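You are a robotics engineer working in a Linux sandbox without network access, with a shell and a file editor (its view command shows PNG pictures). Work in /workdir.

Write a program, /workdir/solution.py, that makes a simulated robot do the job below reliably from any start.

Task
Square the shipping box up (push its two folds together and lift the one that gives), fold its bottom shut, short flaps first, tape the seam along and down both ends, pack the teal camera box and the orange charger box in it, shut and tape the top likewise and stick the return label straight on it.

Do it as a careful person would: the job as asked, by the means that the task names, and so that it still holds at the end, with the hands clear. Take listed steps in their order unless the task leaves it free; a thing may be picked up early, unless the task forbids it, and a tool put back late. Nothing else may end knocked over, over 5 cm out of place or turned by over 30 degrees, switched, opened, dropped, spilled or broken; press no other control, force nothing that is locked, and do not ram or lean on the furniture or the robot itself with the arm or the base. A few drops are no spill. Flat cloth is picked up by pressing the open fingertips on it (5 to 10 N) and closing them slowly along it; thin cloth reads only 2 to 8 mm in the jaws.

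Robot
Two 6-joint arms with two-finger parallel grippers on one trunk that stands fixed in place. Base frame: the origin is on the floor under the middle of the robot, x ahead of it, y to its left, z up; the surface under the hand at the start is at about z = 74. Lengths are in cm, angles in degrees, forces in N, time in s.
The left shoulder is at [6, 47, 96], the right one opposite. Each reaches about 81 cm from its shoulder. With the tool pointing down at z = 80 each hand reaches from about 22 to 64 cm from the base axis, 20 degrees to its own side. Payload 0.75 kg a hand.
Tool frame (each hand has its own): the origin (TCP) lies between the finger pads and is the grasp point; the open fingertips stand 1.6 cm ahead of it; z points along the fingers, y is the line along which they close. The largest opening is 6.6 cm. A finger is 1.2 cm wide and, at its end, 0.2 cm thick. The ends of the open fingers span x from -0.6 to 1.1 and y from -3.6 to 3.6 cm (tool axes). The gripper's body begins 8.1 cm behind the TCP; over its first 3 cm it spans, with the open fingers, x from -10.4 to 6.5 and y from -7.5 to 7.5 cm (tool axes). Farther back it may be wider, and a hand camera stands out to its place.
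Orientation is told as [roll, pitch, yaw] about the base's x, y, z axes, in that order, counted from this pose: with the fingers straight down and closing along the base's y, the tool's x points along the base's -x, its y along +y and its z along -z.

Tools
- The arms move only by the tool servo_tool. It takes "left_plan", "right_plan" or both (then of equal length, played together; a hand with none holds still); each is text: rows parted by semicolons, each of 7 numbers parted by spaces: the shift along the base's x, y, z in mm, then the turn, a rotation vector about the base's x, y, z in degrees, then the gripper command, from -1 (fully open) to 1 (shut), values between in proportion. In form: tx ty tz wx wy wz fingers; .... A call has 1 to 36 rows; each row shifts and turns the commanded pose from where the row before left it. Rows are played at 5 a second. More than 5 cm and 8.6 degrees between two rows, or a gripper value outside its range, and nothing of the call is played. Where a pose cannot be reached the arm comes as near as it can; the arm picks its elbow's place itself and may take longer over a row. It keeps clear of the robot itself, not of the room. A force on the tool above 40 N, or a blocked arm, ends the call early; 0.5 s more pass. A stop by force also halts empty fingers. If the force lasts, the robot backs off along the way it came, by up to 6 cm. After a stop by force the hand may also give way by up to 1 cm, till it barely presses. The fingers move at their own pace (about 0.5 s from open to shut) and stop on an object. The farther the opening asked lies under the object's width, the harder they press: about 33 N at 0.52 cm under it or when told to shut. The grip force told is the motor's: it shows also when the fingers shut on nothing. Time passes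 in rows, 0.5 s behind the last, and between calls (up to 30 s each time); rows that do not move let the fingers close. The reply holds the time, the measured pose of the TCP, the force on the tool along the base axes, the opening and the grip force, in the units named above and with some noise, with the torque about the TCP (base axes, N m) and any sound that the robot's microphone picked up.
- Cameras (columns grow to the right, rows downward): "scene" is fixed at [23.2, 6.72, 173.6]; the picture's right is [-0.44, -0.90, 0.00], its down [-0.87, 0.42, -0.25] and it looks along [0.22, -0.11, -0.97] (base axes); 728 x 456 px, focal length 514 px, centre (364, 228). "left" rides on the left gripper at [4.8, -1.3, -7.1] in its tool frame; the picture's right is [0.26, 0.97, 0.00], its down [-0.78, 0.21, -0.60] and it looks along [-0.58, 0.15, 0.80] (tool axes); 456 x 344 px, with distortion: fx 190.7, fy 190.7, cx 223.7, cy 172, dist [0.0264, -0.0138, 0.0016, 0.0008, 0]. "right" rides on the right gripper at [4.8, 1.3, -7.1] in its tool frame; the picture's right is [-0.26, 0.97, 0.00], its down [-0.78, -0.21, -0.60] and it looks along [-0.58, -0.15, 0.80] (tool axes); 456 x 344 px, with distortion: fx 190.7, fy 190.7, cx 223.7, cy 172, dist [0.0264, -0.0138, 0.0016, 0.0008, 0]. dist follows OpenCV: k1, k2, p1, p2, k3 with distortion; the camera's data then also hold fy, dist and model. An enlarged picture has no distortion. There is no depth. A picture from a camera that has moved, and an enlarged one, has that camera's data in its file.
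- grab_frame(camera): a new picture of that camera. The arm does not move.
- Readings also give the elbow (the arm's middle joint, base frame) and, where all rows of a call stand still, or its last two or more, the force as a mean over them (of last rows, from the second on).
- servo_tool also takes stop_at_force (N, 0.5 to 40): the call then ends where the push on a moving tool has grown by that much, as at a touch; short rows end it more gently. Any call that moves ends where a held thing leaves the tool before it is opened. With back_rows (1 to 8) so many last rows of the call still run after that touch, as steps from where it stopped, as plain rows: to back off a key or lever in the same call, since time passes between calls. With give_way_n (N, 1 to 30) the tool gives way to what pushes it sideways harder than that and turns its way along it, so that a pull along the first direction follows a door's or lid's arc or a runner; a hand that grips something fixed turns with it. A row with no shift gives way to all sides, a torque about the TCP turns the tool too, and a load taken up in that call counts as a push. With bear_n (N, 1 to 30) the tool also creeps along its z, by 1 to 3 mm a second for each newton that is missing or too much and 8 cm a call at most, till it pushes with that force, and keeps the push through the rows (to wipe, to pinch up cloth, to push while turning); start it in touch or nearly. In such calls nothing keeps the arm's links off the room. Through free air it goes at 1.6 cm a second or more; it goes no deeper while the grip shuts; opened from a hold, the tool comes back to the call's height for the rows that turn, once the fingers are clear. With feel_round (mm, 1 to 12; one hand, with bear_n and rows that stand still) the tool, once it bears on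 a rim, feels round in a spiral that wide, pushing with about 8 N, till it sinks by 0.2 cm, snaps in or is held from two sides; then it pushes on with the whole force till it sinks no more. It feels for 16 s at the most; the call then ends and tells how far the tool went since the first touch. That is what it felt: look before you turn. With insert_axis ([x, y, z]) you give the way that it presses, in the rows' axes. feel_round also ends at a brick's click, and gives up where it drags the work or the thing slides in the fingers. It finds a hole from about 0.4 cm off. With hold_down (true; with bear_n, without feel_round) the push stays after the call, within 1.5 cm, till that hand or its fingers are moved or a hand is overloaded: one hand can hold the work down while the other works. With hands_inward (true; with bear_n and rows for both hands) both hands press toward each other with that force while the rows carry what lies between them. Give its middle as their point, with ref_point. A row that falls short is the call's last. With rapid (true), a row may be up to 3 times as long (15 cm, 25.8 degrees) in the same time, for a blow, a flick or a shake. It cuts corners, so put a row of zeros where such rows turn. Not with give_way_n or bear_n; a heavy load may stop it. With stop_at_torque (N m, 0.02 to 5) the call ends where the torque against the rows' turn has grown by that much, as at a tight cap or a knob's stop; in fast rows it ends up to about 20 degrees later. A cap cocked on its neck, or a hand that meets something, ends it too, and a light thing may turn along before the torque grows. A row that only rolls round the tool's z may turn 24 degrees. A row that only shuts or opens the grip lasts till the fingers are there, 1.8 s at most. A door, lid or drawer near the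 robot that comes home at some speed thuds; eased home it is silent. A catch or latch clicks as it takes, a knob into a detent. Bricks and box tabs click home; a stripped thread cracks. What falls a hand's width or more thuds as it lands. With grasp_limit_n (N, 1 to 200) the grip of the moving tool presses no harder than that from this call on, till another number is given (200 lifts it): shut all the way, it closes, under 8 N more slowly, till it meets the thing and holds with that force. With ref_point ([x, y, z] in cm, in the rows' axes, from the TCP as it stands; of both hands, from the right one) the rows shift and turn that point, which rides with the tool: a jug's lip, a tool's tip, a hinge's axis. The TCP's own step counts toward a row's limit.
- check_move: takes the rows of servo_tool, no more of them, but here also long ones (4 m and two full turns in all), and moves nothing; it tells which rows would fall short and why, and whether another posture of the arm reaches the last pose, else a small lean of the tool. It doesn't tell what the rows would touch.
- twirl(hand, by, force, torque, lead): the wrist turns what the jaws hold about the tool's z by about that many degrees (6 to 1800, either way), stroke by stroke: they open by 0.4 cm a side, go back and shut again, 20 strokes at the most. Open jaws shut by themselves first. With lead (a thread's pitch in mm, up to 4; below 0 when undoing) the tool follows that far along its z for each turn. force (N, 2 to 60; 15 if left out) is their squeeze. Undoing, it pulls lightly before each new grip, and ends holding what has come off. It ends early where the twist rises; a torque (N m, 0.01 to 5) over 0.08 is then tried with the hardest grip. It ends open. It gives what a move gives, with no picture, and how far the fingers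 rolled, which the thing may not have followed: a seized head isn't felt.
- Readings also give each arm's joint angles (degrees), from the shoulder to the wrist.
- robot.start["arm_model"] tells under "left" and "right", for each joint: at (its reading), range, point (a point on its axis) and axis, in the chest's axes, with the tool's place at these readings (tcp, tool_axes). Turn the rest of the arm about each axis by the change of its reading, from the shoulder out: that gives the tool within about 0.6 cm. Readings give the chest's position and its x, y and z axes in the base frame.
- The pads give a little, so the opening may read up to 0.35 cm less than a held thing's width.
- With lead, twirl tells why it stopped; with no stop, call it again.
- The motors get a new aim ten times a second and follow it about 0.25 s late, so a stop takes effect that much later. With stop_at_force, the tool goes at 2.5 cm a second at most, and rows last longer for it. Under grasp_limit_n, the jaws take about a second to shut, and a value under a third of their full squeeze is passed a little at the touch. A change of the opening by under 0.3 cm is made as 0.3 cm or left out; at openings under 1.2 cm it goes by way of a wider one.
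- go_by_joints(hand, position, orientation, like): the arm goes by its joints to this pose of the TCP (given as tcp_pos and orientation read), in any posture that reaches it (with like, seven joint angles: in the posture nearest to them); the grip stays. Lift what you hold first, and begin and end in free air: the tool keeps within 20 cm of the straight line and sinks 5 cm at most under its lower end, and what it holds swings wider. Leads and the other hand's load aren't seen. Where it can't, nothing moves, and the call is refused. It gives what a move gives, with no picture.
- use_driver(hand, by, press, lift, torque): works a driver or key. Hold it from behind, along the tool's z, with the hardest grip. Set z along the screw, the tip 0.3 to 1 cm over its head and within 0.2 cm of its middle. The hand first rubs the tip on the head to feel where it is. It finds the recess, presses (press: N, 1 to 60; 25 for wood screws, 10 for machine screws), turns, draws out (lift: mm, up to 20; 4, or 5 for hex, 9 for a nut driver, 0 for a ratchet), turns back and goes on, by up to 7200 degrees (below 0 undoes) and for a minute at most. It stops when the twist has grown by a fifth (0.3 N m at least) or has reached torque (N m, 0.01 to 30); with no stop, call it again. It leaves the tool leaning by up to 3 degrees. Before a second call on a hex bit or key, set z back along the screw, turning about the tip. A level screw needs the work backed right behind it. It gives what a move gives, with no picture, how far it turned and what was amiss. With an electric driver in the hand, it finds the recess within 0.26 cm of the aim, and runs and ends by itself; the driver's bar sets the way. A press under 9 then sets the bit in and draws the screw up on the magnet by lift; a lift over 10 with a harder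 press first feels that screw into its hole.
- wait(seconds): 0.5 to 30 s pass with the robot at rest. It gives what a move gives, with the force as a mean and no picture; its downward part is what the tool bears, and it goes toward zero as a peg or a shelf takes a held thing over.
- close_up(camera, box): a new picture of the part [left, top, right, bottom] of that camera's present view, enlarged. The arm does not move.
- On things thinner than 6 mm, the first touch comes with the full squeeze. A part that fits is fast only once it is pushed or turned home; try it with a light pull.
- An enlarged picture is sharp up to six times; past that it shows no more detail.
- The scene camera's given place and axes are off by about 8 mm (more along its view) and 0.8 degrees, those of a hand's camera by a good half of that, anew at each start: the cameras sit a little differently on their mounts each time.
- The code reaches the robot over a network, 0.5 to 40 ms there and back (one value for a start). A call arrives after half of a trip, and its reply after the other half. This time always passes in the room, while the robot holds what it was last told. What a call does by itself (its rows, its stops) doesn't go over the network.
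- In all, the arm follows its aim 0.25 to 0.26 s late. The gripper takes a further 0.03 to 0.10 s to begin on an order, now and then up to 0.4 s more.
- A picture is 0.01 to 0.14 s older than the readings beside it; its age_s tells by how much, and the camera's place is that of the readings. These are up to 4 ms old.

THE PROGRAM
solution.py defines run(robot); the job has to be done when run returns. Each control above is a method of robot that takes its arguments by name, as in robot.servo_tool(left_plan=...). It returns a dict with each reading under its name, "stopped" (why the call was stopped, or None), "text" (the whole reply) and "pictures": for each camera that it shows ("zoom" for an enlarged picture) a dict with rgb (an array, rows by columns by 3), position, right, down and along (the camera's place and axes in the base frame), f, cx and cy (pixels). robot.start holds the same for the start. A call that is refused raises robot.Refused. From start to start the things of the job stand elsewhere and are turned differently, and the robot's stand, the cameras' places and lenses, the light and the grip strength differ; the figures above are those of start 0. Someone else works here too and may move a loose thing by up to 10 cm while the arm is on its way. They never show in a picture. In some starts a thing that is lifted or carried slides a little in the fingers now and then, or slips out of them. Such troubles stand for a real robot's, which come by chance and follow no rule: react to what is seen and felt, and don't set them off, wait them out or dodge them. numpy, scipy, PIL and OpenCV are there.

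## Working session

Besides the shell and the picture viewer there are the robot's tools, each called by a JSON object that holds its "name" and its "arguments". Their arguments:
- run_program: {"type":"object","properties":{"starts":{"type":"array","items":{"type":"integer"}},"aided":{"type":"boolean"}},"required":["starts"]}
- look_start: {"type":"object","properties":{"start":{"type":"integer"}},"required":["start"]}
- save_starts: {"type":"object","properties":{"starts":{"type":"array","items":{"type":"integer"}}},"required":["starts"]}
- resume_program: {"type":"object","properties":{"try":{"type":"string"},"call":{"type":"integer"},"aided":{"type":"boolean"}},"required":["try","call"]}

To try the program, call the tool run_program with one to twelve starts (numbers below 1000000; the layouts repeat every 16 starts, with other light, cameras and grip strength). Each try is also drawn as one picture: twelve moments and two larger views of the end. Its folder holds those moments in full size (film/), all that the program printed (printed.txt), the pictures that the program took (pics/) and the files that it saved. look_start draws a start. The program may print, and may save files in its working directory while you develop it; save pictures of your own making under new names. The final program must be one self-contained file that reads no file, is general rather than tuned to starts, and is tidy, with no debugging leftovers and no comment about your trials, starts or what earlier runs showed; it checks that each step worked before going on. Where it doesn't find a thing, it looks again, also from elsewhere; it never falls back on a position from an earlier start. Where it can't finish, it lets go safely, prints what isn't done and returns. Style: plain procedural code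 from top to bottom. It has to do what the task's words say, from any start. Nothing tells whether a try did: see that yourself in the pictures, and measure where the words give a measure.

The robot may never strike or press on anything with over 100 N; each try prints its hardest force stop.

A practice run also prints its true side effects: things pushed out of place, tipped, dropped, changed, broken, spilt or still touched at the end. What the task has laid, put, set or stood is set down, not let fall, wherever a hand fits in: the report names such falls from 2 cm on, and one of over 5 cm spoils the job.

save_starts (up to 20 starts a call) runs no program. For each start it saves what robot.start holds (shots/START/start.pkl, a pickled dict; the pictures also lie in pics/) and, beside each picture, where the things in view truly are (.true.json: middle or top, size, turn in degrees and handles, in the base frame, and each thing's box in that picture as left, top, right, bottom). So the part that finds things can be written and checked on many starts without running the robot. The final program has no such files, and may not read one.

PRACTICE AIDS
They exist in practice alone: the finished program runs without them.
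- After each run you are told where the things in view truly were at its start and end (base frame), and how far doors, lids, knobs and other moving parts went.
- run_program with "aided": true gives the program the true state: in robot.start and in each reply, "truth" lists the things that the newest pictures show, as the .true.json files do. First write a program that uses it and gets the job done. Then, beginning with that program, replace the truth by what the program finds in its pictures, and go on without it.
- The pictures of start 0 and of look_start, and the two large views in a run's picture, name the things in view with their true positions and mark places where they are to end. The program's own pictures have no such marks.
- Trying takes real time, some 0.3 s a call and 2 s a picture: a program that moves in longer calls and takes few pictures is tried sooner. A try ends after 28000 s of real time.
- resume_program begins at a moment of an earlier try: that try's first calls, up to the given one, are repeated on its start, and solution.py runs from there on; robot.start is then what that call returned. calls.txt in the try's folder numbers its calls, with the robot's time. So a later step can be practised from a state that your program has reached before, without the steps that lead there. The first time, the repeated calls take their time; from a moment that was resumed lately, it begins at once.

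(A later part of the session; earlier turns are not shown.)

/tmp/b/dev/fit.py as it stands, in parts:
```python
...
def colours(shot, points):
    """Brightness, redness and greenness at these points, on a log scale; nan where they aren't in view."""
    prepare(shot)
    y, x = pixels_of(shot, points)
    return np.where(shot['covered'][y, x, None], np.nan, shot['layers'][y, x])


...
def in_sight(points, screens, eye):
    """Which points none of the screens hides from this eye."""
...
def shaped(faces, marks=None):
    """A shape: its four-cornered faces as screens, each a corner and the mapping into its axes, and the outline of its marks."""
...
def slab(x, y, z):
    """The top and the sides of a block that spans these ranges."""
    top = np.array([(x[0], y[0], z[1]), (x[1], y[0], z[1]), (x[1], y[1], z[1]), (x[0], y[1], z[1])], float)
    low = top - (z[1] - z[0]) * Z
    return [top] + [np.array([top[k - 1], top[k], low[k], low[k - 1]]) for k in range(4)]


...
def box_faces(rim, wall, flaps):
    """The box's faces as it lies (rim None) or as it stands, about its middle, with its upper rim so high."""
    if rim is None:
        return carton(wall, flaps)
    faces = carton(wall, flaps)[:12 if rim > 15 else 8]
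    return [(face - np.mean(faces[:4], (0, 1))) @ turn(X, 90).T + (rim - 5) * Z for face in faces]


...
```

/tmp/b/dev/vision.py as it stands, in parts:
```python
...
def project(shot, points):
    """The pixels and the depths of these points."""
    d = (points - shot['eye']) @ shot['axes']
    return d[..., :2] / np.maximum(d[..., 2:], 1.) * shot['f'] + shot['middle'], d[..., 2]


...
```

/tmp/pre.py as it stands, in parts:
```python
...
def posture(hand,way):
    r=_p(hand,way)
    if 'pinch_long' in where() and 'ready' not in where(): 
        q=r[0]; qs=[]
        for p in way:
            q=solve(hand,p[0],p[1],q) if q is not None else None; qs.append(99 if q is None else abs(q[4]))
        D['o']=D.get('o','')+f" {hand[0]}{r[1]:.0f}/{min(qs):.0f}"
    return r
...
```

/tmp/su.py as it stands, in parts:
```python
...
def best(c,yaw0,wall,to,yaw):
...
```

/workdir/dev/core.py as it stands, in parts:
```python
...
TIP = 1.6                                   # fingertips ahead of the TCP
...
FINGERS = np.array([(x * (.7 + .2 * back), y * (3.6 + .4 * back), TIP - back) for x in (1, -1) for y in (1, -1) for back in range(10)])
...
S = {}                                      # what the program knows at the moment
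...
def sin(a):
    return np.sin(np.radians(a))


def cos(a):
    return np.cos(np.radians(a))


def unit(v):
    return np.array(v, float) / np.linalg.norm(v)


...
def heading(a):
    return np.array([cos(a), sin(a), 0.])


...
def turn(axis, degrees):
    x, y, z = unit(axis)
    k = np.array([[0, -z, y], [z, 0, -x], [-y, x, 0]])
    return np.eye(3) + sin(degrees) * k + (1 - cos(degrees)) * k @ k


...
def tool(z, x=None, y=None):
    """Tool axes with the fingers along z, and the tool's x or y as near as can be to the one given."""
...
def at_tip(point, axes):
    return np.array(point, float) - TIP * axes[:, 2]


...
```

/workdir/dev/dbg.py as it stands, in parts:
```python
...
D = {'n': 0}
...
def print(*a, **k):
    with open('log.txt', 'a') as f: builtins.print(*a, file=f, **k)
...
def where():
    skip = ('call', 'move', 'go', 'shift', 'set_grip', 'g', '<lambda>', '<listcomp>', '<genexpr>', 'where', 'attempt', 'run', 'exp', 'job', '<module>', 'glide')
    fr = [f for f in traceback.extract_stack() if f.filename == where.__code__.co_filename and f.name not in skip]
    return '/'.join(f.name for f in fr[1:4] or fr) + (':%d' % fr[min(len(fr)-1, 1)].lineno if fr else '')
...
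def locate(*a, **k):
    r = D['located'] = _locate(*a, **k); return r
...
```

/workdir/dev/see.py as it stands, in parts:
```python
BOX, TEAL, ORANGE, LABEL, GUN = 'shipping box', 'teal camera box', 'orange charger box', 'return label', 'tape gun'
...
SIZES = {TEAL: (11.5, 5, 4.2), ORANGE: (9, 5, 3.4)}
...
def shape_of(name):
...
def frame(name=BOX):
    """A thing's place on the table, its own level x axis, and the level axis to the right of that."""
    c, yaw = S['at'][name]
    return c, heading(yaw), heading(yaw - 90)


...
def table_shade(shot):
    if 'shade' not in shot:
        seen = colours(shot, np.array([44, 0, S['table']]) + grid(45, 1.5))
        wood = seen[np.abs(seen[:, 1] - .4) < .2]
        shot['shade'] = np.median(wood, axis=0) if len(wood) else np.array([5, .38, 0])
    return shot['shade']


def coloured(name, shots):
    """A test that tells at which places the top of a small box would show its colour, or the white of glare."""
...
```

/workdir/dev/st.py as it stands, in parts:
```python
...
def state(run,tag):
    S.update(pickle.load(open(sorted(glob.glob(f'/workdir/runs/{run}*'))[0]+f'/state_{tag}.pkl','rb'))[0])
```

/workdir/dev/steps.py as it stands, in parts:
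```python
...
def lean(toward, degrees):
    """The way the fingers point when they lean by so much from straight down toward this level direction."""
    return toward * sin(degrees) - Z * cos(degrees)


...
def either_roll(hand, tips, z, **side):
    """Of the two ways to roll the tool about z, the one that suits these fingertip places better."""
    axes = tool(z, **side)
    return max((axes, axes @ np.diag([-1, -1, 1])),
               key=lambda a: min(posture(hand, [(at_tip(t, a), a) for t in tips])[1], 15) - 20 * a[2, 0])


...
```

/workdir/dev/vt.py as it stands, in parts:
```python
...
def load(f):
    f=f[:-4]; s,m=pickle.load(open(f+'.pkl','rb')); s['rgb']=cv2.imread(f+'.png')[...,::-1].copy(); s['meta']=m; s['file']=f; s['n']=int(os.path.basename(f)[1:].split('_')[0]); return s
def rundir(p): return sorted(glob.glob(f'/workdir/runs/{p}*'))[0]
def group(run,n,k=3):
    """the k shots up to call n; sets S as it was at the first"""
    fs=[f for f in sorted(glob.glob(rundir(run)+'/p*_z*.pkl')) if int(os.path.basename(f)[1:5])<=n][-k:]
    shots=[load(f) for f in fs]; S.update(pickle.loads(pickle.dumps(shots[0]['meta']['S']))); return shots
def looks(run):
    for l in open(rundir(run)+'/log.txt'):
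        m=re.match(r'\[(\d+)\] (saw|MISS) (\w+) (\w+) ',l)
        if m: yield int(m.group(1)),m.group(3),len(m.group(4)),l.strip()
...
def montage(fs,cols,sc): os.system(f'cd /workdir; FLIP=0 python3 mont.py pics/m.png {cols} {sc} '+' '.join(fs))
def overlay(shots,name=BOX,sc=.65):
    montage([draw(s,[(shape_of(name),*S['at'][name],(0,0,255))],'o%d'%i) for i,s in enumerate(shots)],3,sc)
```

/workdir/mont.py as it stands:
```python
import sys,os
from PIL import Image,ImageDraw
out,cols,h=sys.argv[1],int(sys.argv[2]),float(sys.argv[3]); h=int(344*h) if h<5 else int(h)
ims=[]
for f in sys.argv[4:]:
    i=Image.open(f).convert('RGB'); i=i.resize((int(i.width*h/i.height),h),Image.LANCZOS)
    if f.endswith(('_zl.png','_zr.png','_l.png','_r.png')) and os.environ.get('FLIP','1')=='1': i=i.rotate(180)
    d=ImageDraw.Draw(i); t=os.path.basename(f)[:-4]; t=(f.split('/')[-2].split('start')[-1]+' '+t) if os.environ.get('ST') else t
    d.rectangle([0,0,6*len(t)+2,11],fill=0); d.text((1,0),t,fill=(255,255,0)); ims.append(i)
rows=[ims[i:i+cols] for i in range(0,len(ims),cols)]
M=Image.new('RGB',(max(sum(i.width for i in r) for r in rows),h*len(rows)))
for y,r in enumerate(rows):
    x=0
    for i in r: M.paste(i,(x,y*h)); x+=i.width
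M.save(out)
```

```bash
cd /workdir; cat dry.py d; grep -hE "saw (teal|orange) slr" runs/11[789]*/log.txt | awk '{print $3, $8}' | sort | tr '\n' ' '
```

```text
#!/usr/bin/env python3
"""dry.py START... : kinematic dry run of solution.py (no physics)"""
import sys,os,pickle,json,copy,shutil,glob,numpy as np
from scipy.spatial.transform import Rotation as Rot
EDGE={0:(23,47.5,64),1:(32.7,42.6,75),2:(27.8,42,68),3:(27.5,50,68),4:(28,47,68),5:(27.5,52,68),6:(22.5,46,60),7:(27.6,42.5,68),8:(22,36.5,64),9:(22,47.6,56.3),10:(22.3,57,60),11:(27.5,45,68),12:(27,47,68),13:(31,45,70),14:(27,52,66),15:(22,47,60)}
FLATS={0:(41.5,-11.5,-90),1:(53.3,-15.1,-111),2:(46.9,-13.6,-74),3:(41.5,0,-70),4:(43.8,-8.9,-76),5:(45.8,-1.1,-107),6:(46.6,-10,-110),7:(51.6,-14.7,-86),8:(41.5,-21.5,-90),9:(36.7,-11.5,-85),10:(36.7,-3.7,-82),11:(46.4,-8.8,-97),12:(42.8,-7.9,-67),13:(49.8,-10.5,-94),14:(45.2,-8.2,-76),15:(39.2,-9.6,-105)}
GUNS={0:(44.5,-50.5,10),1:(53,-53.4,11),2:(48,-60.4,-7),3:(49.7,-45.2,17),4:(46.2,-54.1,12),5:(48.9,-42.8,-9),6:(43.8,-51.4,-3),7:(49.4,-52.8,5),8:(44.5,-60.5,10),9:(44.9,-47.1,1),10:(43.5,-44,10),11:(48,-52,0),12:(50.7,-53.4,19),13:(52,-52,5),14:(48.1,-48.6,-3),15:(45,-48.9,29)}
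H=('left','right')
G=np.array([[x,y,z] for x in(-10.4,-5,0,6.5) for y in(-2,2) for z in(-8.1,-11.1)]+[[x,y,z] for x in(-2,2) for y in(-7.5,-4,4,7.5) for z in(-8.1,-11.1)]+[[0,0,-15],[0,0,-20],[0,0,-4],[0,0,0]])
def dry(st):
    d=f'/tmp/dry_start{st}'; shutil.rmtree(d,ignore_errors=True); os.makedirs(d)
    start=pickle.load(open(f'/workdir/shots/{st%16}/start.pkl','rb'))
    T=json.load(open(f'/workdir/shots/{st%16}/pics/000_scene.true.json')); T={t['name']:t for t in (T if isinstance(T,list) else T['things'])}
    os.chdir(d); ns={}; exec(compile(open('/workdir/solution.py').read(),'solution.py','exec'),ns); S=ns['S']; ns['RESUME']=None
    W={}
    class R:
        class Refused(Exception): pass
        def __init__(s): s.start=start; s.q=None; s.t=0; s.w={h:6.6 for h in H}
        def setup(s):
            if s.q is None: s.q={h:np.delete(np.array(S['now'][h+'_joint angles'],float),2) for h in H}; s.p={h:copy.deepcopy(S['aim'][h]) for h in H}
            s.at=ns['where']()
        def warn(s,k,m):
            k=(s.at,k); W[k]=min(W.get(k,99),m)
        def pts(s,h):
            P,_,t,m=ns['chain'](h,s.q[h]); return t+G@m.T, np.linspace(P[2],P[3],7), t+np.array([[0,k*(s.w[h]/2+e),z] for k in(1,-1) for e,z in((.2,1.6),(1.5,-3))])@m.T
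        def chk(s,h):
            g,f,tips=s.pts(h); g2,f2,_=s.pts('left' if h=='right' else 'right'); h=h[0].upper()
            if g[:-2,2].min()<74.8: s.warn(h+' table',g[:-2,2].min()-74)
            a=np.vstack([g,f])
            if ((a[:,0]<17.8)&(a[:,2]<83)).any(): s.warn(h+' body',a[a[:,2]<83,0].min())
            dd=np.linalg.norm(a[:,None]-np.vstack([g2,f2])[None],axis=-1).min()
            if dd<2: s.warn(h+' other arm',dd)
            if a[:,1].min()<min(-66,GUNS[st%16][1]-16) and h=='R': s.warn('R wall',a[:,1].min())
            if 'at' not in S: return
            a=np.vstack([a,tips]); z=a[:,2]-74
            dd=(S['foot'](a[:,1])+.73*z-a[:,0])[z<22]
            if len(dd) and dd.min()<1: s.warn(h+' leaflet',dd.min())
            for n,top in ((ns['LABEL'],7.6),(ns['GUN'],5.6),(ns['TEAL'],4.2),(ns['ORANGE'],3.4)):
                if n==ns['GUN'] and ('gun' in s.at or 'tape' in s.at) or n==ns['LABEL'] and 'take_label' in s.at: continue
                if n in ns['SIZES'] and ('move_item' in s.at or S['at'][n][0][2]>74.3): continue
                dd=np.hypot(np.maximum(ns['apart'](a,n),0),np.maximum(z-top,0)).min()
                if n==ns['LABEL']:
                    c,u,v=ns['frame'](n); b=(a-c)@np.column_stack([u,v,[0,0,1]])
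                    ds=np.minimum(np.linalg.norm(np.maximum(np.abs(b-[2.9,0,3.75])-[5.3,5.9,3.75],0),axis=1),np.linalg.norm(np.maximum(np.abs(b-[0,0,7.5])-[5.7,3.8,.2],0),axis=1)+.5); dd=ds.min()
                    if dd<.8 and os.environ.get('V'): c,u,v=ns['frame'](); print(s.at,h,((a[ds.argmin()]-c)@np.column_stack([u,v,[0,0,1]])).round(1),round(dd,1))
                if dd<.8: s.warn(h+' '+n.split()[0 if n in ns['SIZES'] else 1],dd)
        def reply(s,text=''):
            r={'clock':s.t,'heard':'rip','stopped':None,'text':text}
            for h in H:
                _,_,p,m=ns['chain'](h,s.q[h]); F=np.zeros(3)
                r.update({h+'_tcp_pos':p.tolist(),h+'_orientation':Rot.from_matrix(m@ns['DOWN']).as_euler('xyz',degrees=True).tolist(),h+'_contact_force':F.tolist(),h+'_wrist_torque':[0,0,0],h+'_width':s.w[h],h+'_grasp_force':30,h+'_joint angles':np.insert(s.q[h],2,0).tolist()})
            return r
        def servo_tool(s,**k):
            s.setup(); rows={h:np.array([[float(x) for x in r.split()] for r in k[h+'_plan'].split(';')]) for h in H if h+'_plan' in k}
            for i in range(len(list(rows.values())[0])):
                s.t+=.2
                for h,r in rows.items():
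                    p,m=s.p[h]; s.p[h]=(p+r[i,:3]/10,Rot.from_rotvec(r[i,3:6],degrees=True).as_matrix()@m); s.w[h]=3.3*(1-r[i,6])
                    q=ns['solve'](h,*s.p[h],s.q[h])
                    if q is None or min((q-ns['LOWEST']).min(),(ns['HIGHEST']-q).min())<0: s.warn(h+' LIMIT'+('' if q is None else str(np.argmin(np.minimum(q-ns['LOWEST'],ns['HIGHEST']-q)))),ns['slack'](q))
                    if q is not None:
                        if np.abs(q-s.q[h]).max()>35: s.warn(h+' fast',-np.abs(q-s.q[h]).max())
                        s.q[h]=q
                    s.chk(h)
            s.t+=.5; return s.reply()
        def go_by_joints(s,hand,position,orientation,like):
            s.setup(); m=Rot.from_euler('xyz',orientation,degrees=True).as_matrix()@ns['DOWN']; s.p[hand]=(np.array(position),m)
            s.q[hand]=ns['solve'](hand,np.array(position),m,np.delete(np.array(like),2)); s.t+=2; return s.reply()
        def wait(s,seconds): s.setup(); s.t+=seconds; return s.reply()
        def close_up(s,camera,box): return {}
    def survey():
        P=lambda x,y,*_:np.array([x,y,74.]); e,l,f=EDGE[st%16]; tt=lambda n,a=0:(P(*T[n]['centre']),T[n]['yaw']+a)
        S.update(passes={18.1:0,10.3:0},table=74.,found=set(),strayed=(np.zeros(3),0.),size=dict(ns['SIZES']),box=dict(rim=None,wall=3.2,flaps=(0,0,0,0)),foot=np.poly1d([0,f]),near=e); S['far left']=l
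        S['at']={ns['BOX']:(P(*FLATS[st%16]),FLATS[st%16][2]+180),ns['GUN']:(P(*GUNS[st%16]),GUNS[st%16][2]),ns['LABEL']:tt(ns['LABEL'],90),ns['TEAL']:tt(ns['TEAL']),ns['ORANGE']:tt(ns['ORANGE'])}
        ns['park'](*H)
    ns['JOB']=((survey,''),)+ns['JOB'][1:]; ns['survey']=survey
    def views(*a): yield []
    ns['views']=views; ns['find']=lambda *a:(S['box'].update(wall=np.float64(S['box']['wall'])),True)[1]; ns['still_there']=lambda *a:None; ns['follow']=lambda n,*a:ns['frame'](n); ns['label_waits']=lambda:None; ns['label_on_box']=lambda:0; S['taped']=True; ns['mark']=lambda *a:None
    ns['touch']=lambda h,way=-ns['Z'],reach=4,step=.25:(ns['shift'](h,way*1.2),S['goal'][h][0])[1]
    ns['pinch']=lambda h,*a:ns['set_grip'](h,1.)
    ns['call']=ns['_call']
    exec(os.environ.get('PRE',''),ns)
    r=R(); _i=ns['init']; ns['init']=lambda rb:(_i(rb),r.setup()); ns['run'](r)
    L=open('log.txt').read().split('\n'); print('==',st,'t=%d'%r.t,' |'.join(l[6:] for l in L if l.startswith('  room')))
    print(''.join('  '+l[:200]+'\n' for l in L if l and not l.startswith(('  room','table','real'))),end='')
    by={}
    for (at,k),m in W.items(): k=(at if os.environ.get('V') else at.split(':')[0],k); by[k]=min(by.get(k,99),m)
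    if by: print('   '+'; '.join(f"{at}: {k} {m:.1f}" for (at,k),m in by.items()))
for a in sys.argv[1:]: dry(int(a))
#!/bin/bash
cd /workdir; python3 dry.py "$@" | sed 's/drag_flat: L table [-0-9.]*;//; s/let_go: L table [-0-9.]*;//; s/push_folds: L table [-0-9.]*;//; s/fold_short_flaps: . other arm [12][.0-9]*;\?//g; s/  */ /g; s/^\(== [0-9]* t=[0-9]*\).*/\1/' | tr '\n' ' ' | sed 's/==/\n/g'; echo
orange q=0.23/1.00 orange q=0.23/1.00 orange q=0.24/1.00 orange q=0.24/1.00 orange q=0.24/1.00 orange q=0.25/1.00 orange q=0.25/1.00 orange q=0.25/1.00 orange q=0.25/1.00 orange q=0.26/1.00 teal q=0.23/1.00 teal q=0.24/1.00 teal q=0.27/1.00 teal q=0.28/1.00 teal q=0.28/1.00 teal q=0.29/1.00 teal q=0.29/1.00 teal q=0.30/1.00 teal q=0.32/1.00 
```

```bash
cd /workdir; cat dev/vt.py dev/st.py dev/sub.py bk; grep -E "saw (ship|teal|orange)|MARK" runs/119_start44/log.txt | sed -n '/MARK open_top/,/MARK seal_top/p' | cut -c1-110
```

```text
import sys,glob,json,pickle,time,os,re
for _f in ('core','vision','fit','see'): exec(open(f'/workdir/dev/{_f}.py').read())
np.set_printoptions(precision=2,suppress=True,linewidth=200)
def load(f):
    f=f[:-4]; s,m=pickle.load(open(f+'.pkl','rb')); s['rgb']=cv2.imread(f+'.png')[...,::-1].copy(); s['meta']=m; s['file']=f; s['n']=int(os.path.basename(f)[1:].split('_')[0]); return s
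def rundir(p): return sorted(glob.glob(f'/workdir/runs/{p}*'))[0]
def group(run,n,k=3):
    """the k shots up to call n; sets S as it was at the first"""
    fs=[f for f in sorted(glob.glob(rundir(run)+'/p*_z*.pkl')) if int(os.path.basename(f)[1:5])<=n][-k:]
    shots=[load(f) for f in fs]; S.update(pickle.loads(pickle.dumps(shots[0]['meta']['S']))); return shots
def looks(run):
    for l in open(rundir(run)+'/log.txt'):
        m=re.match(r'\[(\d+)\] (saw|MISS) (\w+) (\w+) ',l)
        if m: yield int(m.group(1)),m.group(3),len(m.group(4)),l.strip()
def draw(shot,items,name,mask=True):
    im=shot['rgb'][...,::-1].copy()
    if mask: prepare(shot); im[shot['covered']]=im[shot['covered']]//2+np.uint8([0,60,0])
    for shape,c,yaw,col in items:
        m=turn(Z,yaw); free=in_sight(shape[1],shape[0],(shot['eye']-c)@m)
        for p in project(shot,c+shape[1][free]@m.T)[0]: cv2.circle(im,(int(round(p[0])),int(round(p[1]))),1,col,-1)
    cv2.imwrite(f'/tmp/{name}.png',im); return f'/tmp/{name}.png'
def montage(fs,cols,sc): os.system(f'cd /workdir; FLIP=0 python3 mont.py pics/m.png {cols} {sc} '+' '.join(fs))
def overlay(shots,name=BOX,sc=.65):
    montage([draw(s,[(shape_of(name),*S['at'][name],(0,0,255))],'o%d'%i) for i,s in enumerate(shots)],3,sc)
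"""offline state loader"""
import sys,glob,pickle
for _f in ('core','vision','fit','see','steps','job'): exec(open(f'/workdir/dev/{_f}.py').read())
np.set_printoptions(precision=1,suppress=True,linewidth=200)
def state(run,tag):
    S.update(pickle.load(open(sorted(glob.glob(f'/workdir/runs/{run}*'))[0]+f'/state_{tag}.pkl','rb'))[0])
import re,sys
def sub(path,new):
    s=open(path).read()
    for f in re.findall(r'^def .*?(?=^def |\Z)',new,re.S|re.M):
        name=re.match(r'def (\w+)',f).group(1)
        m=re.search(r'^def '+name+r'\(.*?(?=^def |^# ---|^[A-Z]|\Z)',s,re.S|re.M)
        s=s[:m.start()]+f.strip('\n')+'\n\n\n'+s[m.end():] if m else s.rstrip('\n')+'\n\n\n'+f.strip('\n')+'\n'
    open(path,'w').write(s.rstrip('\n')+'\n')
sub('/workdir/dev/'+sys.argv[1]+'.py',sys.stdin.read())
#!/bin/bash
cd /workdir; tar czf bak/$(date +%H%M)_$1.tgz dev/{core,vision,fit,see,steps,job,dbg}.py
MARK open_top 504 t=969
[526] saw shipping slr 39.9 1.2 179 q=0.34/0.94 w90 f-30 -3 -27 0 | T c=40.2 -7.2 79.2 yaw=180 tilt=90 tF=-26 
MARK pack_teal 526 t=1021
[530] saw teal sl 36.2 28.1 90 q=0.39/0.77  | T 36.9 28.0 76.1 yaw=-90.0 tilt=0
[557] saw shipping slr 39.9 1.2 180 q=0.33/0.95 w90 f-30 -3 -27 0 | T c=40.2 -7.2 79.2 yaw=180 tilt=90 tF=-26 
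[566] saw shipping slr 39.9 1.2 179 q=0.32/0.94 w90 f-30 -3 -27 0 | T c=40.2 -7.2 79.2 yaw=180 tilt=90 tF=-26 
MARK pack_orange 566 t=1080
[570] saw orange sl 44.4 28.3 92 q=0.42/0.76  | T 45.1 28.0 75.7 yaw=-89.0 tilt=0
[598] saw shipping slr 39.9 1.2 179 q=0.32/0.94 w90 f-30 -3 -27 0 | T c=40.3 -7.2 79.2 yaw=180 tilt=90 tF=-26 
[601] saw orange slr 41.0 0.7 89 q=0.23/1.00  | T 41.8 0.4 76.3 yaw=-91.0 tilt=5
MARK seal_top 601 t=1128
```

```bash
cd /workdir; cat > dev/t_in.py <<'E'
exec(open('/workdir/dev/vt.py').read())
def screened(name):
    c,yaw=S['at'][name]; b,byaw=S['at'][BOX]
    l,w,h=S['size'][name]; own=slab((-l/2,l/2),(-w/2,w/2),(0,h))
    faces=[(f@turn(Z,byaw).T+b-c)@turn(Z,yaw) for f in box_faces(**S['box'])]
    return shaped(own+faces,own)
for run in sys.argv[1:]:
    L=[l for l in looks(run) if l[1] in('teal','orange') and l[2]==3]
    for n,nm,k,l in L[:2] if len({x[1] for x in L[:2]})==2 else [L[0],L[-1]]:
        name=TEAL if nm=='teal' else ORANGE
        shots=group(run,n,3); at=S['at'][name]
        out=[]
        for sh in (shape_of(name),screened(name)):
            c,yaw,q,seen=locate(shots,sh,*at,4,20,coloured(name,shots)); out.append('%.2f'%q)
        # absent: pictures of the box before this item went in
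        prev=[x for x in looks(run) if x[1]=='shipping' and x[0]<n-15][-1]
        keep=dict(S); shots2=group(run,prev[0],3); S.update(keep)
        for sh in (shape_of(name),screened(name)):
            c,yaw,q,seen=locate(shots2,sh,*at,4,20,coloured(name,shots2)); out.append('absent %.2f'%q)
        print(run,nm,out)
shots=group('119_start44',560,3); overlay(shots,TEAL,.62)
E
python3 dev/t_in.py 119_start20 119_start23 119_start32 119_start40 119_start41 119_start44
```

```text
119_start20 teal ['0.28', '0.44', 'absent 0.15', 'absent 0.22']
119_start20 orange ['0.23', '0.40', 'absent 0.17', 'absent 0.27']
119_start23 teal ['0.28', '0.43', 'absent 0.16', 'absent 0.22']
119_start23 orange ['0.24', '0.37', 'absent 0.17', 'absent 0.26']
119_start32 teal ['0.30', '0.48', 'absent 0.15', 'absent 0.19']
119_start32 orange ['0.24', '0.39', 'absent 0.23', 'absent 0.35']
119_start40 teal ['0.29', '0.43', 'absent 0.15', 'absent 0.19']
119_start40 orange ['0.25', '0.39', 'absent 0.15', 'absent 0.23']
119_start41 teal ['0.24', '0.40', 'absent 0.15', 'absent 0.20']
119_start41 orange ['0.25', '0.41', 'absent 0.18', 'absent 0.30']
119_start44 teal ['0.19', '0.36', 'absent 0.11', 'absent 0.16']
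119_start44 orange ['0.23', '0.34', 'absent 0.12', 'absent 0.18']
```

View /workdir/pics/m.png

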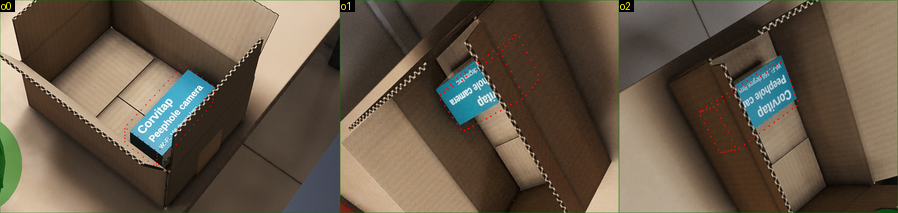

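```bash
cd /workdir; cat > dev/t_in2.py <<'E'
exec(open('/workdir/dev/vt.py').read())
def sample(name,shots):
    c,u,v=frame(); h=S['size'][name][2]+.7
    pts=np.array([(s,t,h) for s in np.arange(-10,10.1,.5) for t in np.arange(-7,7.1,.5)])
    scr=shaped(box_faces(**S['box']))[0]; m=turn(Z,S['at'][BOX][1]); out=[]
    for shot in shots:
        free=in_sight(pts,scr,(shot['eye']-c)@m)
        col=colours(shot,c+pts@m.T)-table_shade(shot)
        out.append(np.where(free[:,None],col,np.nan))
    return pts,np.array(out)
fs=[]
for run in sys.argv[1:]:
    L=[l for l in looks(run) if l[1] in('teal','orange') and l[2]==3]
    for n,nm,k,l in L[:2] if len({x[1] for x in L[:2]})==2 else [L[0],L[-1]]:
        name=TEAL if nm=='teal' else ORANGE
        shots=group(run,n,3); pts,col=sample(name,shots)
        if nm=='orange': fs+= [shots[0]['file']+'.png']
        prev=[x for x in looks(run) if x[1]=='shipping' and x[0]<n-15][-1]
        keep=dict(S); shots2=group(run,prev[0],3); S.update(keep); _,col2=sample(name,shots2)
        f=lambda c:' '.join('%.2f'%np.nanpercentile(x[:,1],3 if nm=='teal' else 92) if np.isfinite(x).any() else '-' for x in c)
        g=lambda c:' '.join('%.2f'%np.nanpercentile(x[:,1],0 if nm=='teal' else 100) if np.isfinite(x).any() else '-' for x in c)
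        print(run,nm,f(col),'| absent extreme',g(col2))
montage(fs,5,.55)
E
python3 dev/t_in2.py 119_start20 119_start23 119_start32 119_start40 119_start41 119_start44 118_start10 118_start15 2>&1 | grep -v Warn
```

```text
119_start20 teal -0.64 -1.70 -1.51 | absent extreme -0.12 -0.18 -0.15
119_start20 orange 0.06 0.99 0.87 | absent extreme 0.13 0.44 0.25
119_start23 teal -1.09 -1.59 -1.57 | absent extreme -0.11 -0.13 -0.18
119_start23 orange 0.37 1.28 0.74 | absent extreme 0.22 0.28 0.47
119_start32 teal -0.43 -1.81 -1.61 | absent extreme -0.09 -0.16 -0.19
119_start32 orange 0.05 1.06 0.88 | absent extreme 0.19 0.27 0.91
119_start40 teal -1.21 -1.72 -1.66 | absent extreme -0.18 -0.21 -0.13
119_start40 orange 0.51 1.28 0.84 | absent extreme 0.27 0.66 0.22
119_start41 teal -0.73 -1.56 -1.60 | absent extreme -0.15 -0.18 -0.19
119_start41 orange 0.06 1.38 0.66 | absent extreme 0.79 0.25 0.30
119_start44 teal -1.32 -1.73 -1.47 | absent extreme -0.10 -0.12 -0.14
119_start44 orange 0.44 0.98 0.62 | absent extreme 0.56 0.48 0.31
Traceback (most recent call last):
  File "/workdir/dev/t_in2.py", line 13, in <module>
    L=[l for l in looks(run) if l[1] in('teal','orange') and l[2]==3]
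                  ~~~~~^^^^^
  File "<string>", line 12, in looks
  File "<string>", line 6, in rundir
IndexError: list index out of range
```

View /workdir/pics/m.png

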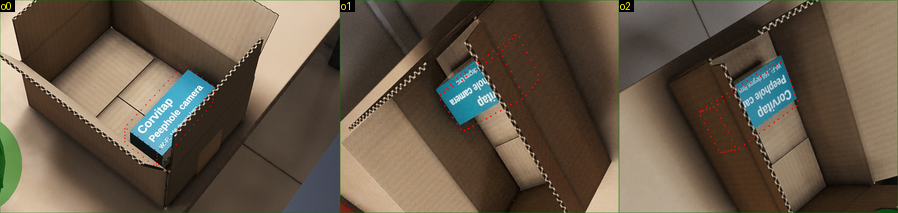

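```bash
cd /workdir; cat > dev/t_pin.py <<'E'
exec(open('/workdir/dev/st.py').read())
state('119_start41','crack_walls1'); print(S['at'][BOX],S['box'])
G=np.array([[x,y,z] for x in np.arange(-10.4,6.6,1.3) for y in(-2.5,0,2.5) for z in(-8.1,-11.1)]+[[x,y,z] for x in(-2,2) for y in np.arange(-7.5,7.6,1.5) for z in(-8.1,-11.1)]+[[0,0,-15],[0,0,-20]]+list(FINGERS))
for x in (40,41,42,43,44,45,47):
  for y in (-12,-3):
    c,u,v=np.array([x,y,74.]),heading(90),heading(0)
    hold=c-7*u-5.4*v+6.8*Z
    lifted = lambda a: hold + 16 * (u * (1 - cos(a)) + Z * sin(a))
    out=[]
    for roll in (-1,1):
        pin=c-8.3*u-8.3*v
        ways = [([(at_tip(pin + off, axes), axes) for off in (5 * Z - 3 * v, 1.6 * Z, .4 * Z)],slant) for slant in (42, 38, 35, 32, 29, 26, 23) for axes in [tool(lean(unit(v + .3 * u), slant), x=roll*u)]]
        way,slant=max(ways, key=lambda way: min(posture('right', way[0])[1], 3))
        R=way[2][0]+G@way[2][1].T
        cl=[]
        for sl in (30,38,45,52,59):
            ax=either_roll('left', [hold], lean(-u, sl), y=v); w=[(hold - 7 * ax[:, 2], ax), (hold, ax), (lifted(45), ax)]
            d=min(np.linalg.norm((p+G@ax.T)[:,None]-R[None],axis=-1).min() for p in [hold-k*ax[:,2] for k in (0,2,4,6)]+[lifted(a) for a in (10,20,30)])
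            cl.append('%d:%.1f/%.0f'%(sl,d,posture('left',w)[1]))
        out.append(f"roll{roll} sl{slant} s{posture('right',way)[1]:.0f} "+' '.join(cl))
    print(x,y,' | '.join(out))
E
python3 dev/t_pin.py; grep -E "\[(125|132)\]" runs/119_start23/log.txt | cut -c1-260;  grep -E "\[334\]" runs/119_start40/log.txt | cut -c1-260
```

```text
(array([ 40.5, -11.8,  74.5]), np.float64(89.93170020390303)) {'rim': None, 'wall': np.float64(3.2), 'flaps': (0, 0, -66, 0)}
40 -12 roll-1 sl26 s6 30:0.1/-99 38:0.2/-99 45:0.2/2 52:0.2/5 59:0.3/6 | roll1 sl26 s6 30:0.1/-99 38:0.2/-99 45:0.2/2 52:0.2/5 59:0.3/6
40 -3 roll-1 sl26 s6 30:0.1/18 38:0.2/20 45:0.2/21 52:0.2/21 59:0.3/21 | roll1 sl26 s6 30:0.1/18 38:0.2/20 45:0.2/21 52:0.2/21 59:0.3/21
41 -12 roll-1 sl32 s3 30:0.6/-99 38:0.2/-99 45:0.4/-0 52:0.3/4 59:0.5/5 | roll1 sl29 s7 30:0.2/-99 38:0.2/-99 45:0.1/-0 52:0.3/4 59:0.2/5
41 -3 roll-1 sl32 s3 30:0.6/17 38:0.2/19 45:0.4/20 52:0.3/21 59:0.5/20 | roll1 sl32 s3 30:0.6/17 38:0.5/19 45:0.4/20 52:0.4/21 59:0.5/20
42 -12 roll-1 sl42 s3 30:0.5/-99 38:0.5/-99 45:0.5/-4 52:0.4/2 59:0.2/3 | roll1 sl38 s5 30:1.0/-99 38:0.8/-99 45:0.6/-4 52:0.5/2 59:0.5/3
42 -3 roll-1 sl42 s3 30:0.5/15 38:0.5/18 45:0.5/19 52:0.4/20 59:0.2/19 | roll1 sl42 s3 30:0.5/15 38:0.5/18 45:0.5/19 52:0.4/20 59:0.2/19
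43 -12 roll-1 sl42 s9 30:0.5/-99 38:0.5/-99 45:0.5/-99 52:0.4/-0 59:0.2/2 | roll1 sl42 s9 30:0.5/-99 38:0.5/-99 45:0.5/-99 52:0.4/-0 59:0.2/2
43 -3 roll-1 sl42 s9 30:0.5/14 38:0.5/17 45:0.5/18 52:0.4/19 59:0.2/18 | roll1 sl42 s9 30:0.5/14 38:0.5/17 45:0.5/18 52:0.4/19 59:0.2/18
44 -12 roll-1 sl42 s15 30:0.5/-99 38:0.5/-99 45:0.5/-99 52:0.4/-3 59:0.2/-0 | roll1 sl42 s15 30:0.5/-99 38:0.5/-99 45:0.5/-99 52:0.4/-3 59:0.2/-0
44 -3 roll-1 sl42 s15 30:0.5/12 38:0.5/16 45:0.5/17 52:0.4/17 59:0.2/17 | roll1 sl42 s15 30:0.5/12 38:0.5/16 45:0.5/17 52:0.4/17 59:0.2/17
45 -12 roll-1 sl42 s21 30:0.5/-99 38:0.5/-99 45:0.5/-99 52:0.4/-99 59:0.2/-3 | roll1 sl42 s21 30:0.5/-99 38:0.5/-99 45:0.5/-99 52:0.4/-99 59:0.2/-3
45 -3 roll-1 sl42 s22 30:0.5/11 38:0.5/14 45:0.5/16 52:0.4/16 59:0.2/16 | roll1 sl42 s21 30:0.5/11 38:0.5/14 45:0.5/16 52:0.4/16 59:0.2/16
47 -12 roll-1 sl42 s33 30:0.5/-99 38:0.5/-99 45:0.5/-99 52:0.4/-99 59:0.2/-99 | roll1 sl42 s33 30:0.5/-99 38:0.5/-99 45:0.5/-99 52:0.4/-99 59:0.2/-99
47 -3 roll-1 sl42 s34 30:0.5/6 38:0.5/11 45:0.5/13 52:0.4/14 59:0.2/13 | roll1 sl42 s33 30:0.5/6 38:0.5/11 45:0.5/13 52:0.4/14 59:0.2/13
[125] >> left hand out of reach, approached as far as the arm can: row 13 (row 13: the arm can't take that pose from this posture; short by 1.1 cm and 0.0 degr @ slide_flat/drag_flat:1895
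[132] >> left hand out of reach, approached as far as the arm can: row 12 (row 12: the arm can't take that pose from this posture; short by 1.5 cm and 0.0 degr @ slide_flat/let_go:1900
[334] >> right hand out of reach, approached as far as the arm can: row 9 (row 9: joint 6 at its end (1 is at the shoulder); short by 0.8 cm and 0.0 degrees) @ stand_up:1204
```

```bash
cd /workdir; cat > dev/t_pin.py <<'E'
exec(open('/workdir/dev/st.py').read())
state('119_start41','crack_walls1')
B=np.array([[x,y,z] for x in np.arange(-10.4,6.6,.65) for y in(-2.5,0,2.5) for z in(-8.1,-9.6,-11.1)]+[[x,y,z] for x in(-2,0,2) for y in np.arange(-7.5,7.6,.75) for z in(-8.1,-9.6,-11.1)]+[[3.5*cos(a),3.5*sin(a),z] for a in range(0,360,30) for z in (-13,-15,-17,-20)])
F=lambda w:np.array([(x * (.7 + .2 * back), y * (w/2+.3 + .3 * back), TIP - back) for x in (1, -1) for y in (1, -1) for back in range(10)])
def clear(way,ax,hold,u,show=False):
    lifted = lambda a: hold + 16 * (u * (1 - cos(a)) + Z * sin(a))
    GR=np.vstack([B,F(0)]); R=way[2][0]+GR@way[2][1].T; best=(99,)
    for nm,p,w in [('b%d'%k,hold-k*ax[:,2],6) for k in (0,2,4,6)]+[('l%d'%a,lifted(a),0) for a in (0,10,20,30)]:
        GL=np.vstack([B,F(w)]); D=np.linalg.norm((p+GL@ax.T)[:,None]-R[None],axis=-1); i,j=np.unravel_index(D.argmin(),D.shape)
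        if D.min()<best[0]: best=(D.min(),nm,GL[i],GR[j])
    return best
for x in (40.5,42,44):
  for y in (-12,):
    c,u,v=np.array([x,y,74.]),heading(90),heading(0)
    hold=c-7*u-5.4*v+6.8*Z
    for pu,side in ((8.3,.3),(9.3,.3),(9.3,.6),(9.3,1)):
      for roll in (-1,1):
        pin=c-pu*u-8.3*v
        ways = [([(at_tip(pin + off, axes), axes) for off in (5 * Z - 3 * v, 1.6 * Z, .4 * Z)],slant) for slant in (42, 38, 35, 32, 29, 26, 23) for axes in [tool(lean(unit(v + side * u), slant), x=roll*u)]]
        way,slant=max(ways, key=lambda way: min(posture('right', way[0])[1], 3))
        ax=either_roll('left', [hold], lean(-u, 52), y=v)
        print(x,pu,side,f"roll{roll} sl{slant} s{posture('right',way)[1]:.0f}",*clear(way,ax,hold,u), ax[:,0])
E
python3 dev/t_pin.py | cut -c1-120 | sed 's/\(\.[0-9]\)[0-9]\{5,\}/\1/'
```

```text
40.5 8.3 0.3 roll-1 sl29 s4 0.2 b0 [ 0.  -6.8 -9.6] [-10.4  -2.5  -9.6] [-0.   0.6 -0.8]
40.5 8.3 0.3 roll1 sl29 s4 0.3 b0 [-1.1 -3.9 -0.4] [ 2.1  2.4 -5.4] [-0.   0.6 -0.8]
40.5 9.3 0.3 roll-1 sl29 s4 0.4 b0 [-2.  -7.5 -9.6] [-10.4  -2.5 -11.1] [-0.   0.6 -0.8]
40.5 9.3 0.3 roll1 sl29 s4 0.5 b0 [-0.9 -3.6  0.6] [ 1.9  2.1 -4.4] [-0.   0.6 -0.8]
40.5 9.3 0.6 roll-1 sl32 s3 0.6 b0 [-2.  -6.8 -8.1] [-10.4  -2.5  -9.6] [-0.   0.6 -0.8]
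40.5 9.3 0.6 roll1 sl32 s3 0.7 b0 [-0.7 -3.3  1.6] [ 1.7  1.8 -3.4] [-0.   0.6 -0.8]
40.5 9.3 1 roll-1 sl38 s4 1.4 b0 [-0.7 -3.3  1.6] [-1.7 -1.8 -3.4] [-0.   0.6 -0.8]
40.5 9.3 1 roll1 sl38 s4 1.4 b0 [-0.7 -3.3  1.6] [ 1.7  1.8 -3.4] [-0.   0.6 -0.8]
42 8.3 0.3 roll-1 sl42 s3 1.2 b0 [ 2.  -7.5 -8.1] [-10.4  -2.5  -8.1] [-0.   0.6 -0.8]
42 8.3 0.3 roll1 sl38 s5 1.1 b0 [ 0.7 -3.3  1.6] [ 1.5  1.5 -2.4] [-0.   0.6 -0.8]
42 9.3 0.3 roll-1 sl42 s3 1.4 b0 [ 0.  -7.5 -8.1] [-10.4  -2.5  -8.1] [-0.   0.6 -0.8]
42 9.3 0.3 roll1 sl38 s5 1.3 b0 [ 0.7 -3.3  1.6] [ 1.5  1.5 -2.4] [-0.   0.6 -0.8]
42 9.3 0.6 roll-1 sl42 s6 1.7 b0 [-0.7 -3.3  1.6] [-1.7 -1.8 -3.4] [-0.   0.6 -0.8]
42 9.3 0.6 roll1 sl42 s6 1.7 b0 [-0.7 -3.3  1.6] [ 1.7  1.8 -3.4] [-0.   0.6 -0.8]
42 9.3 1 roll-1 sl42 s11 1.8 b0 [-0.7 -3.3  1.6] [-1.7 -1.8 -3.4] [-0.   0.6 -0.8]
42 9.3 1 roll1 sl42 s11 1.8 b0 [-0.7 -3.3  1.6] [ 1.7  1.8 -3.4] [-0.   0.6 -0.8]
44 8.3 0.3 roll-1 sl42 s15 1.2 b0 [ 2.  -7.5 -8.1] [-10.4  -2.5  -8.1] [-0.   0.6 -0.8]
44 8.3 0.3 roll1 sl42 s15 1.4 b0 [ 0.7 -3.3  1.6] [ 1.5  1.5 -2.4] [-0.   0.6 -0.8]
44 9.3 0.3 roll-1 sl42 s15 1.4 b0 [ 0.  -7.5 -8.1] [-10.4  -2.5  -8.1] [-0.   0.6 -0.8]
44 9.3 0.3 roll1 sl42 s15 1.5 b0 [ 0.7 -3.3  1.6] [ 1.5  1.5 -2.4] [-0.   0.6 -0.8]
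44 9.3 0.6 roll-1 sl42 s18 1.7 b0 [-0.7 -3.3  1.6] [-1.7 -1.8 -3.4] [-0.   0.6 -0.8]
44 9.3 0.6 roll1 sl42 s15 1.7 b0 [-0.7 -3.3  1.6] [ 1.7  1.8 -3.4] [-0.   0.6 -0.8]
44 9.3 1 roll-1 sl42 s23 1.8 b0 [-0.7 -3.3  1.6] [-1.7 -1.8 -3.4] [-0.   0.6 -0.8]
44 9.3 1 roll1 sl42 s23 1.8 b0 [-0.7 -3.3  1.6] [ 1.7  1.8 -3.4] [-0.   0.6 -0.8]
```

```bash
cd /workdir; cat > dev/t_wall.py <<'E'
exec(open('/workdir/dev/vt.py').read())
fs=[]
for run in sys.argv[1:]:
    f=sorted(glob.glob(rundir(run)+'/p*_zs.pkl'))[-1]; s=load(f); S.update(s['meta']['S']); c,u,v=frame()
    ts,zs=np.meshgrid(np.arange(9,-9,-.08),np.arange(11,-1,-.08))
    P=c+11.2*u+ts[...,None]*v+zs[...,None]*Z
    px=project(s,P)[0].astype(np.float32); im=cv2.remap(s['rgb'][...,::-1].copy(),px[...,0],px[...,1],cv2.INTER_CUBIC)
    im=np.clip(im*(150/np.median(im[30:120,40:180])),0,255).astype(np.uint8)
    for z in range(0,11): cv2.line(im,(0,int((11-z)/.08)),(10 if z%5 else 22,int((11-z)/.08)),(0,0,255))
    fs.append(f'/tmp/w{run[-2:]}.png'); cv2.imwrite(fs[-1],im)
montage(fs,6,1)
E
python3 dev/t_wall.py 119_start20 119_start23 119_start32 119_start40 119_start41 119_start44
```

```text
(no output)
```

View /workdir/pics/m.png

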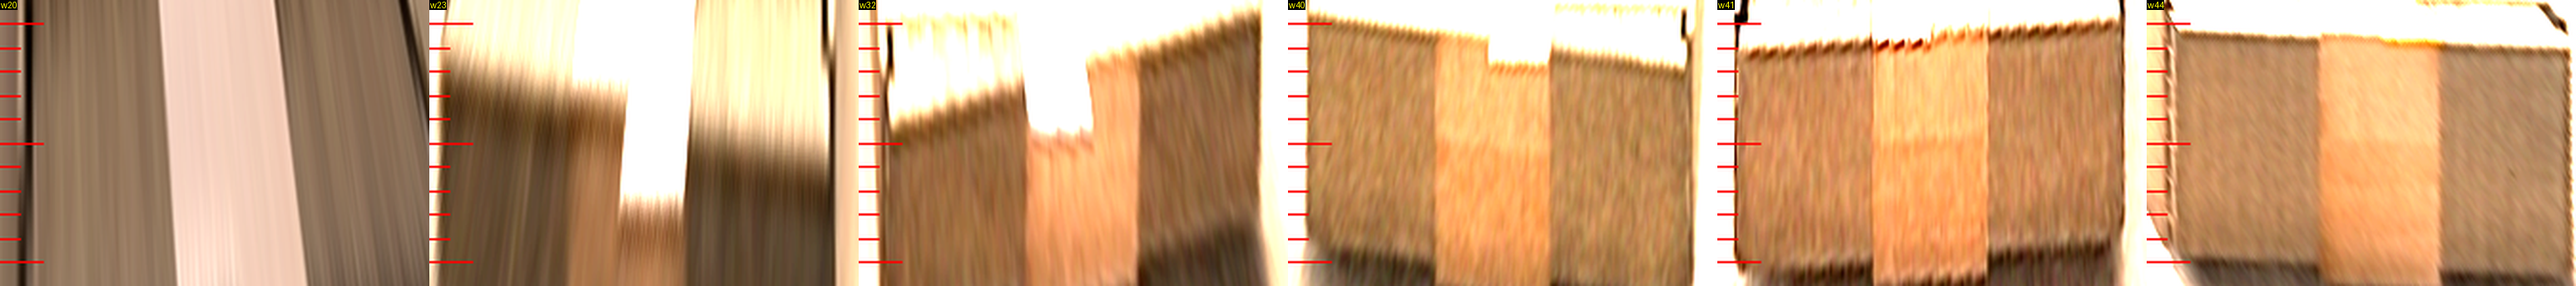

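```bash
cd /workdir; cat > dev/t_in2.py <<'E'
exec(open('/workdir/dev/vt.py').read())
def span(name,shots):
    c, yaw = S['at'][BOX]
    m, screens = turn(Z, yaw), shaped(box_faces(**S['box']))[0]
    points = np.array([(s, t, SIZES[name][2] + .7) for s in np.arange(-10, 10.1, .5) for t in np.arange(-7, 7.1, .5)])
    shown = np.zeros(len(points), bool)
    for shot in shots:
        red = colours(shot, c + points @ m.T)[:, 1] - table_shade(shot)[1]
        shown |= in_sight(points, screens, (shot['eye'] - c) @ m) & (red < -.7 if name == TEAL else red > .5)
    return '%d %s'%(shown.sum(), np.percentile(points[shown, 0], (4, 96)) if shown.any() else '')
for run in sys.argv[1:]:
    L=[l for l in looks(run) if l[1] in('teal','orange') and l[2]==3]; out=run
    for n,nm,k,l in L[:2] if len({x[1] for x in L[:2]})==2 else [L[0],L[-1]]:
        name=TEAL if nm=='teal' else ORANGE
        shots=group(run,n,3); a=span(name,shots)
        prev=[x for x in looks(run) if x[1]=='shipping' and x[0]<n-15][-1]
        keep=dict(S); shots2=group(run,prev[0],3); S.update(keep)
        out+=f' | {nm} {a} absent {span(name,shots2)}'
    print(out)
E
ls -d runs/11[678]*; python3 dev/t_in2.py 119_start20 119_start23 119_start32 119_start40 119_start41 119_start44 $(grep -l "saw orange slr" runs/11[78]*/log.txt | cut -d/ -f2) 2>&1 | grep -v Warn
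```

```text
runs/116_start13
runs/116_start19
runs/116_start2
runs/116_start24
runs/116_start25
runs/116_start5
runs/117_start1
runs/117_start13
runs/117_start2
runs/117_start24
runs/117_start25
runs/117_start6
runs/118_start16
runs/118_start26
runs/118_start28
runs/118_start31
runs/118_start8
runs/118_start9
119_start20 | teal 206 [3.5 8. ] absent 0  | orange 145 [-3.5  1.5] absent 0 
119_start23 | teal 206 [3.5 8. ] absent 0  | orange 161 [-3.   1.5] absent 0 
119_start32 | teal 213 [3.5 8. ] absent 0  | orange 156 [-3.  2.] absent 15 [-8.66  9.72]
119_start40 | teal 222 [3. 8.] absent 0  | orange 150 [-3.   1.5] absent 3 [-5.8  -0.28]
119_start41 | teal 205 [3.5 8. ] absent 0  | orange 141 [-3.   1.5] absent 4 [-2. -2.]
119_start44 | teal 220 [3.5 8. ] absent 0  | orange 189 [-3.5  1.5] absent 1 [-9.5 -9.5]
117_start24 | teal 236 [3. 8.] absent 0  | orange 165 [-3.5   1.22] absent 0 
118_start26 | teal 236 [3. 8.] absent 0  | orange 171 [-3.5  1.5] absent 2 [2.26 8.24]
118_start28 | teal 199 [3.5 8. ] absent 0  | orange 146 [-3.   1.5] absent 1 [8. 8.]
118_start31 | teal 211 [3. 8.] absent 0  | orange 159 [-3.5  1.5] absent 6 [-7.9  8.4]
```

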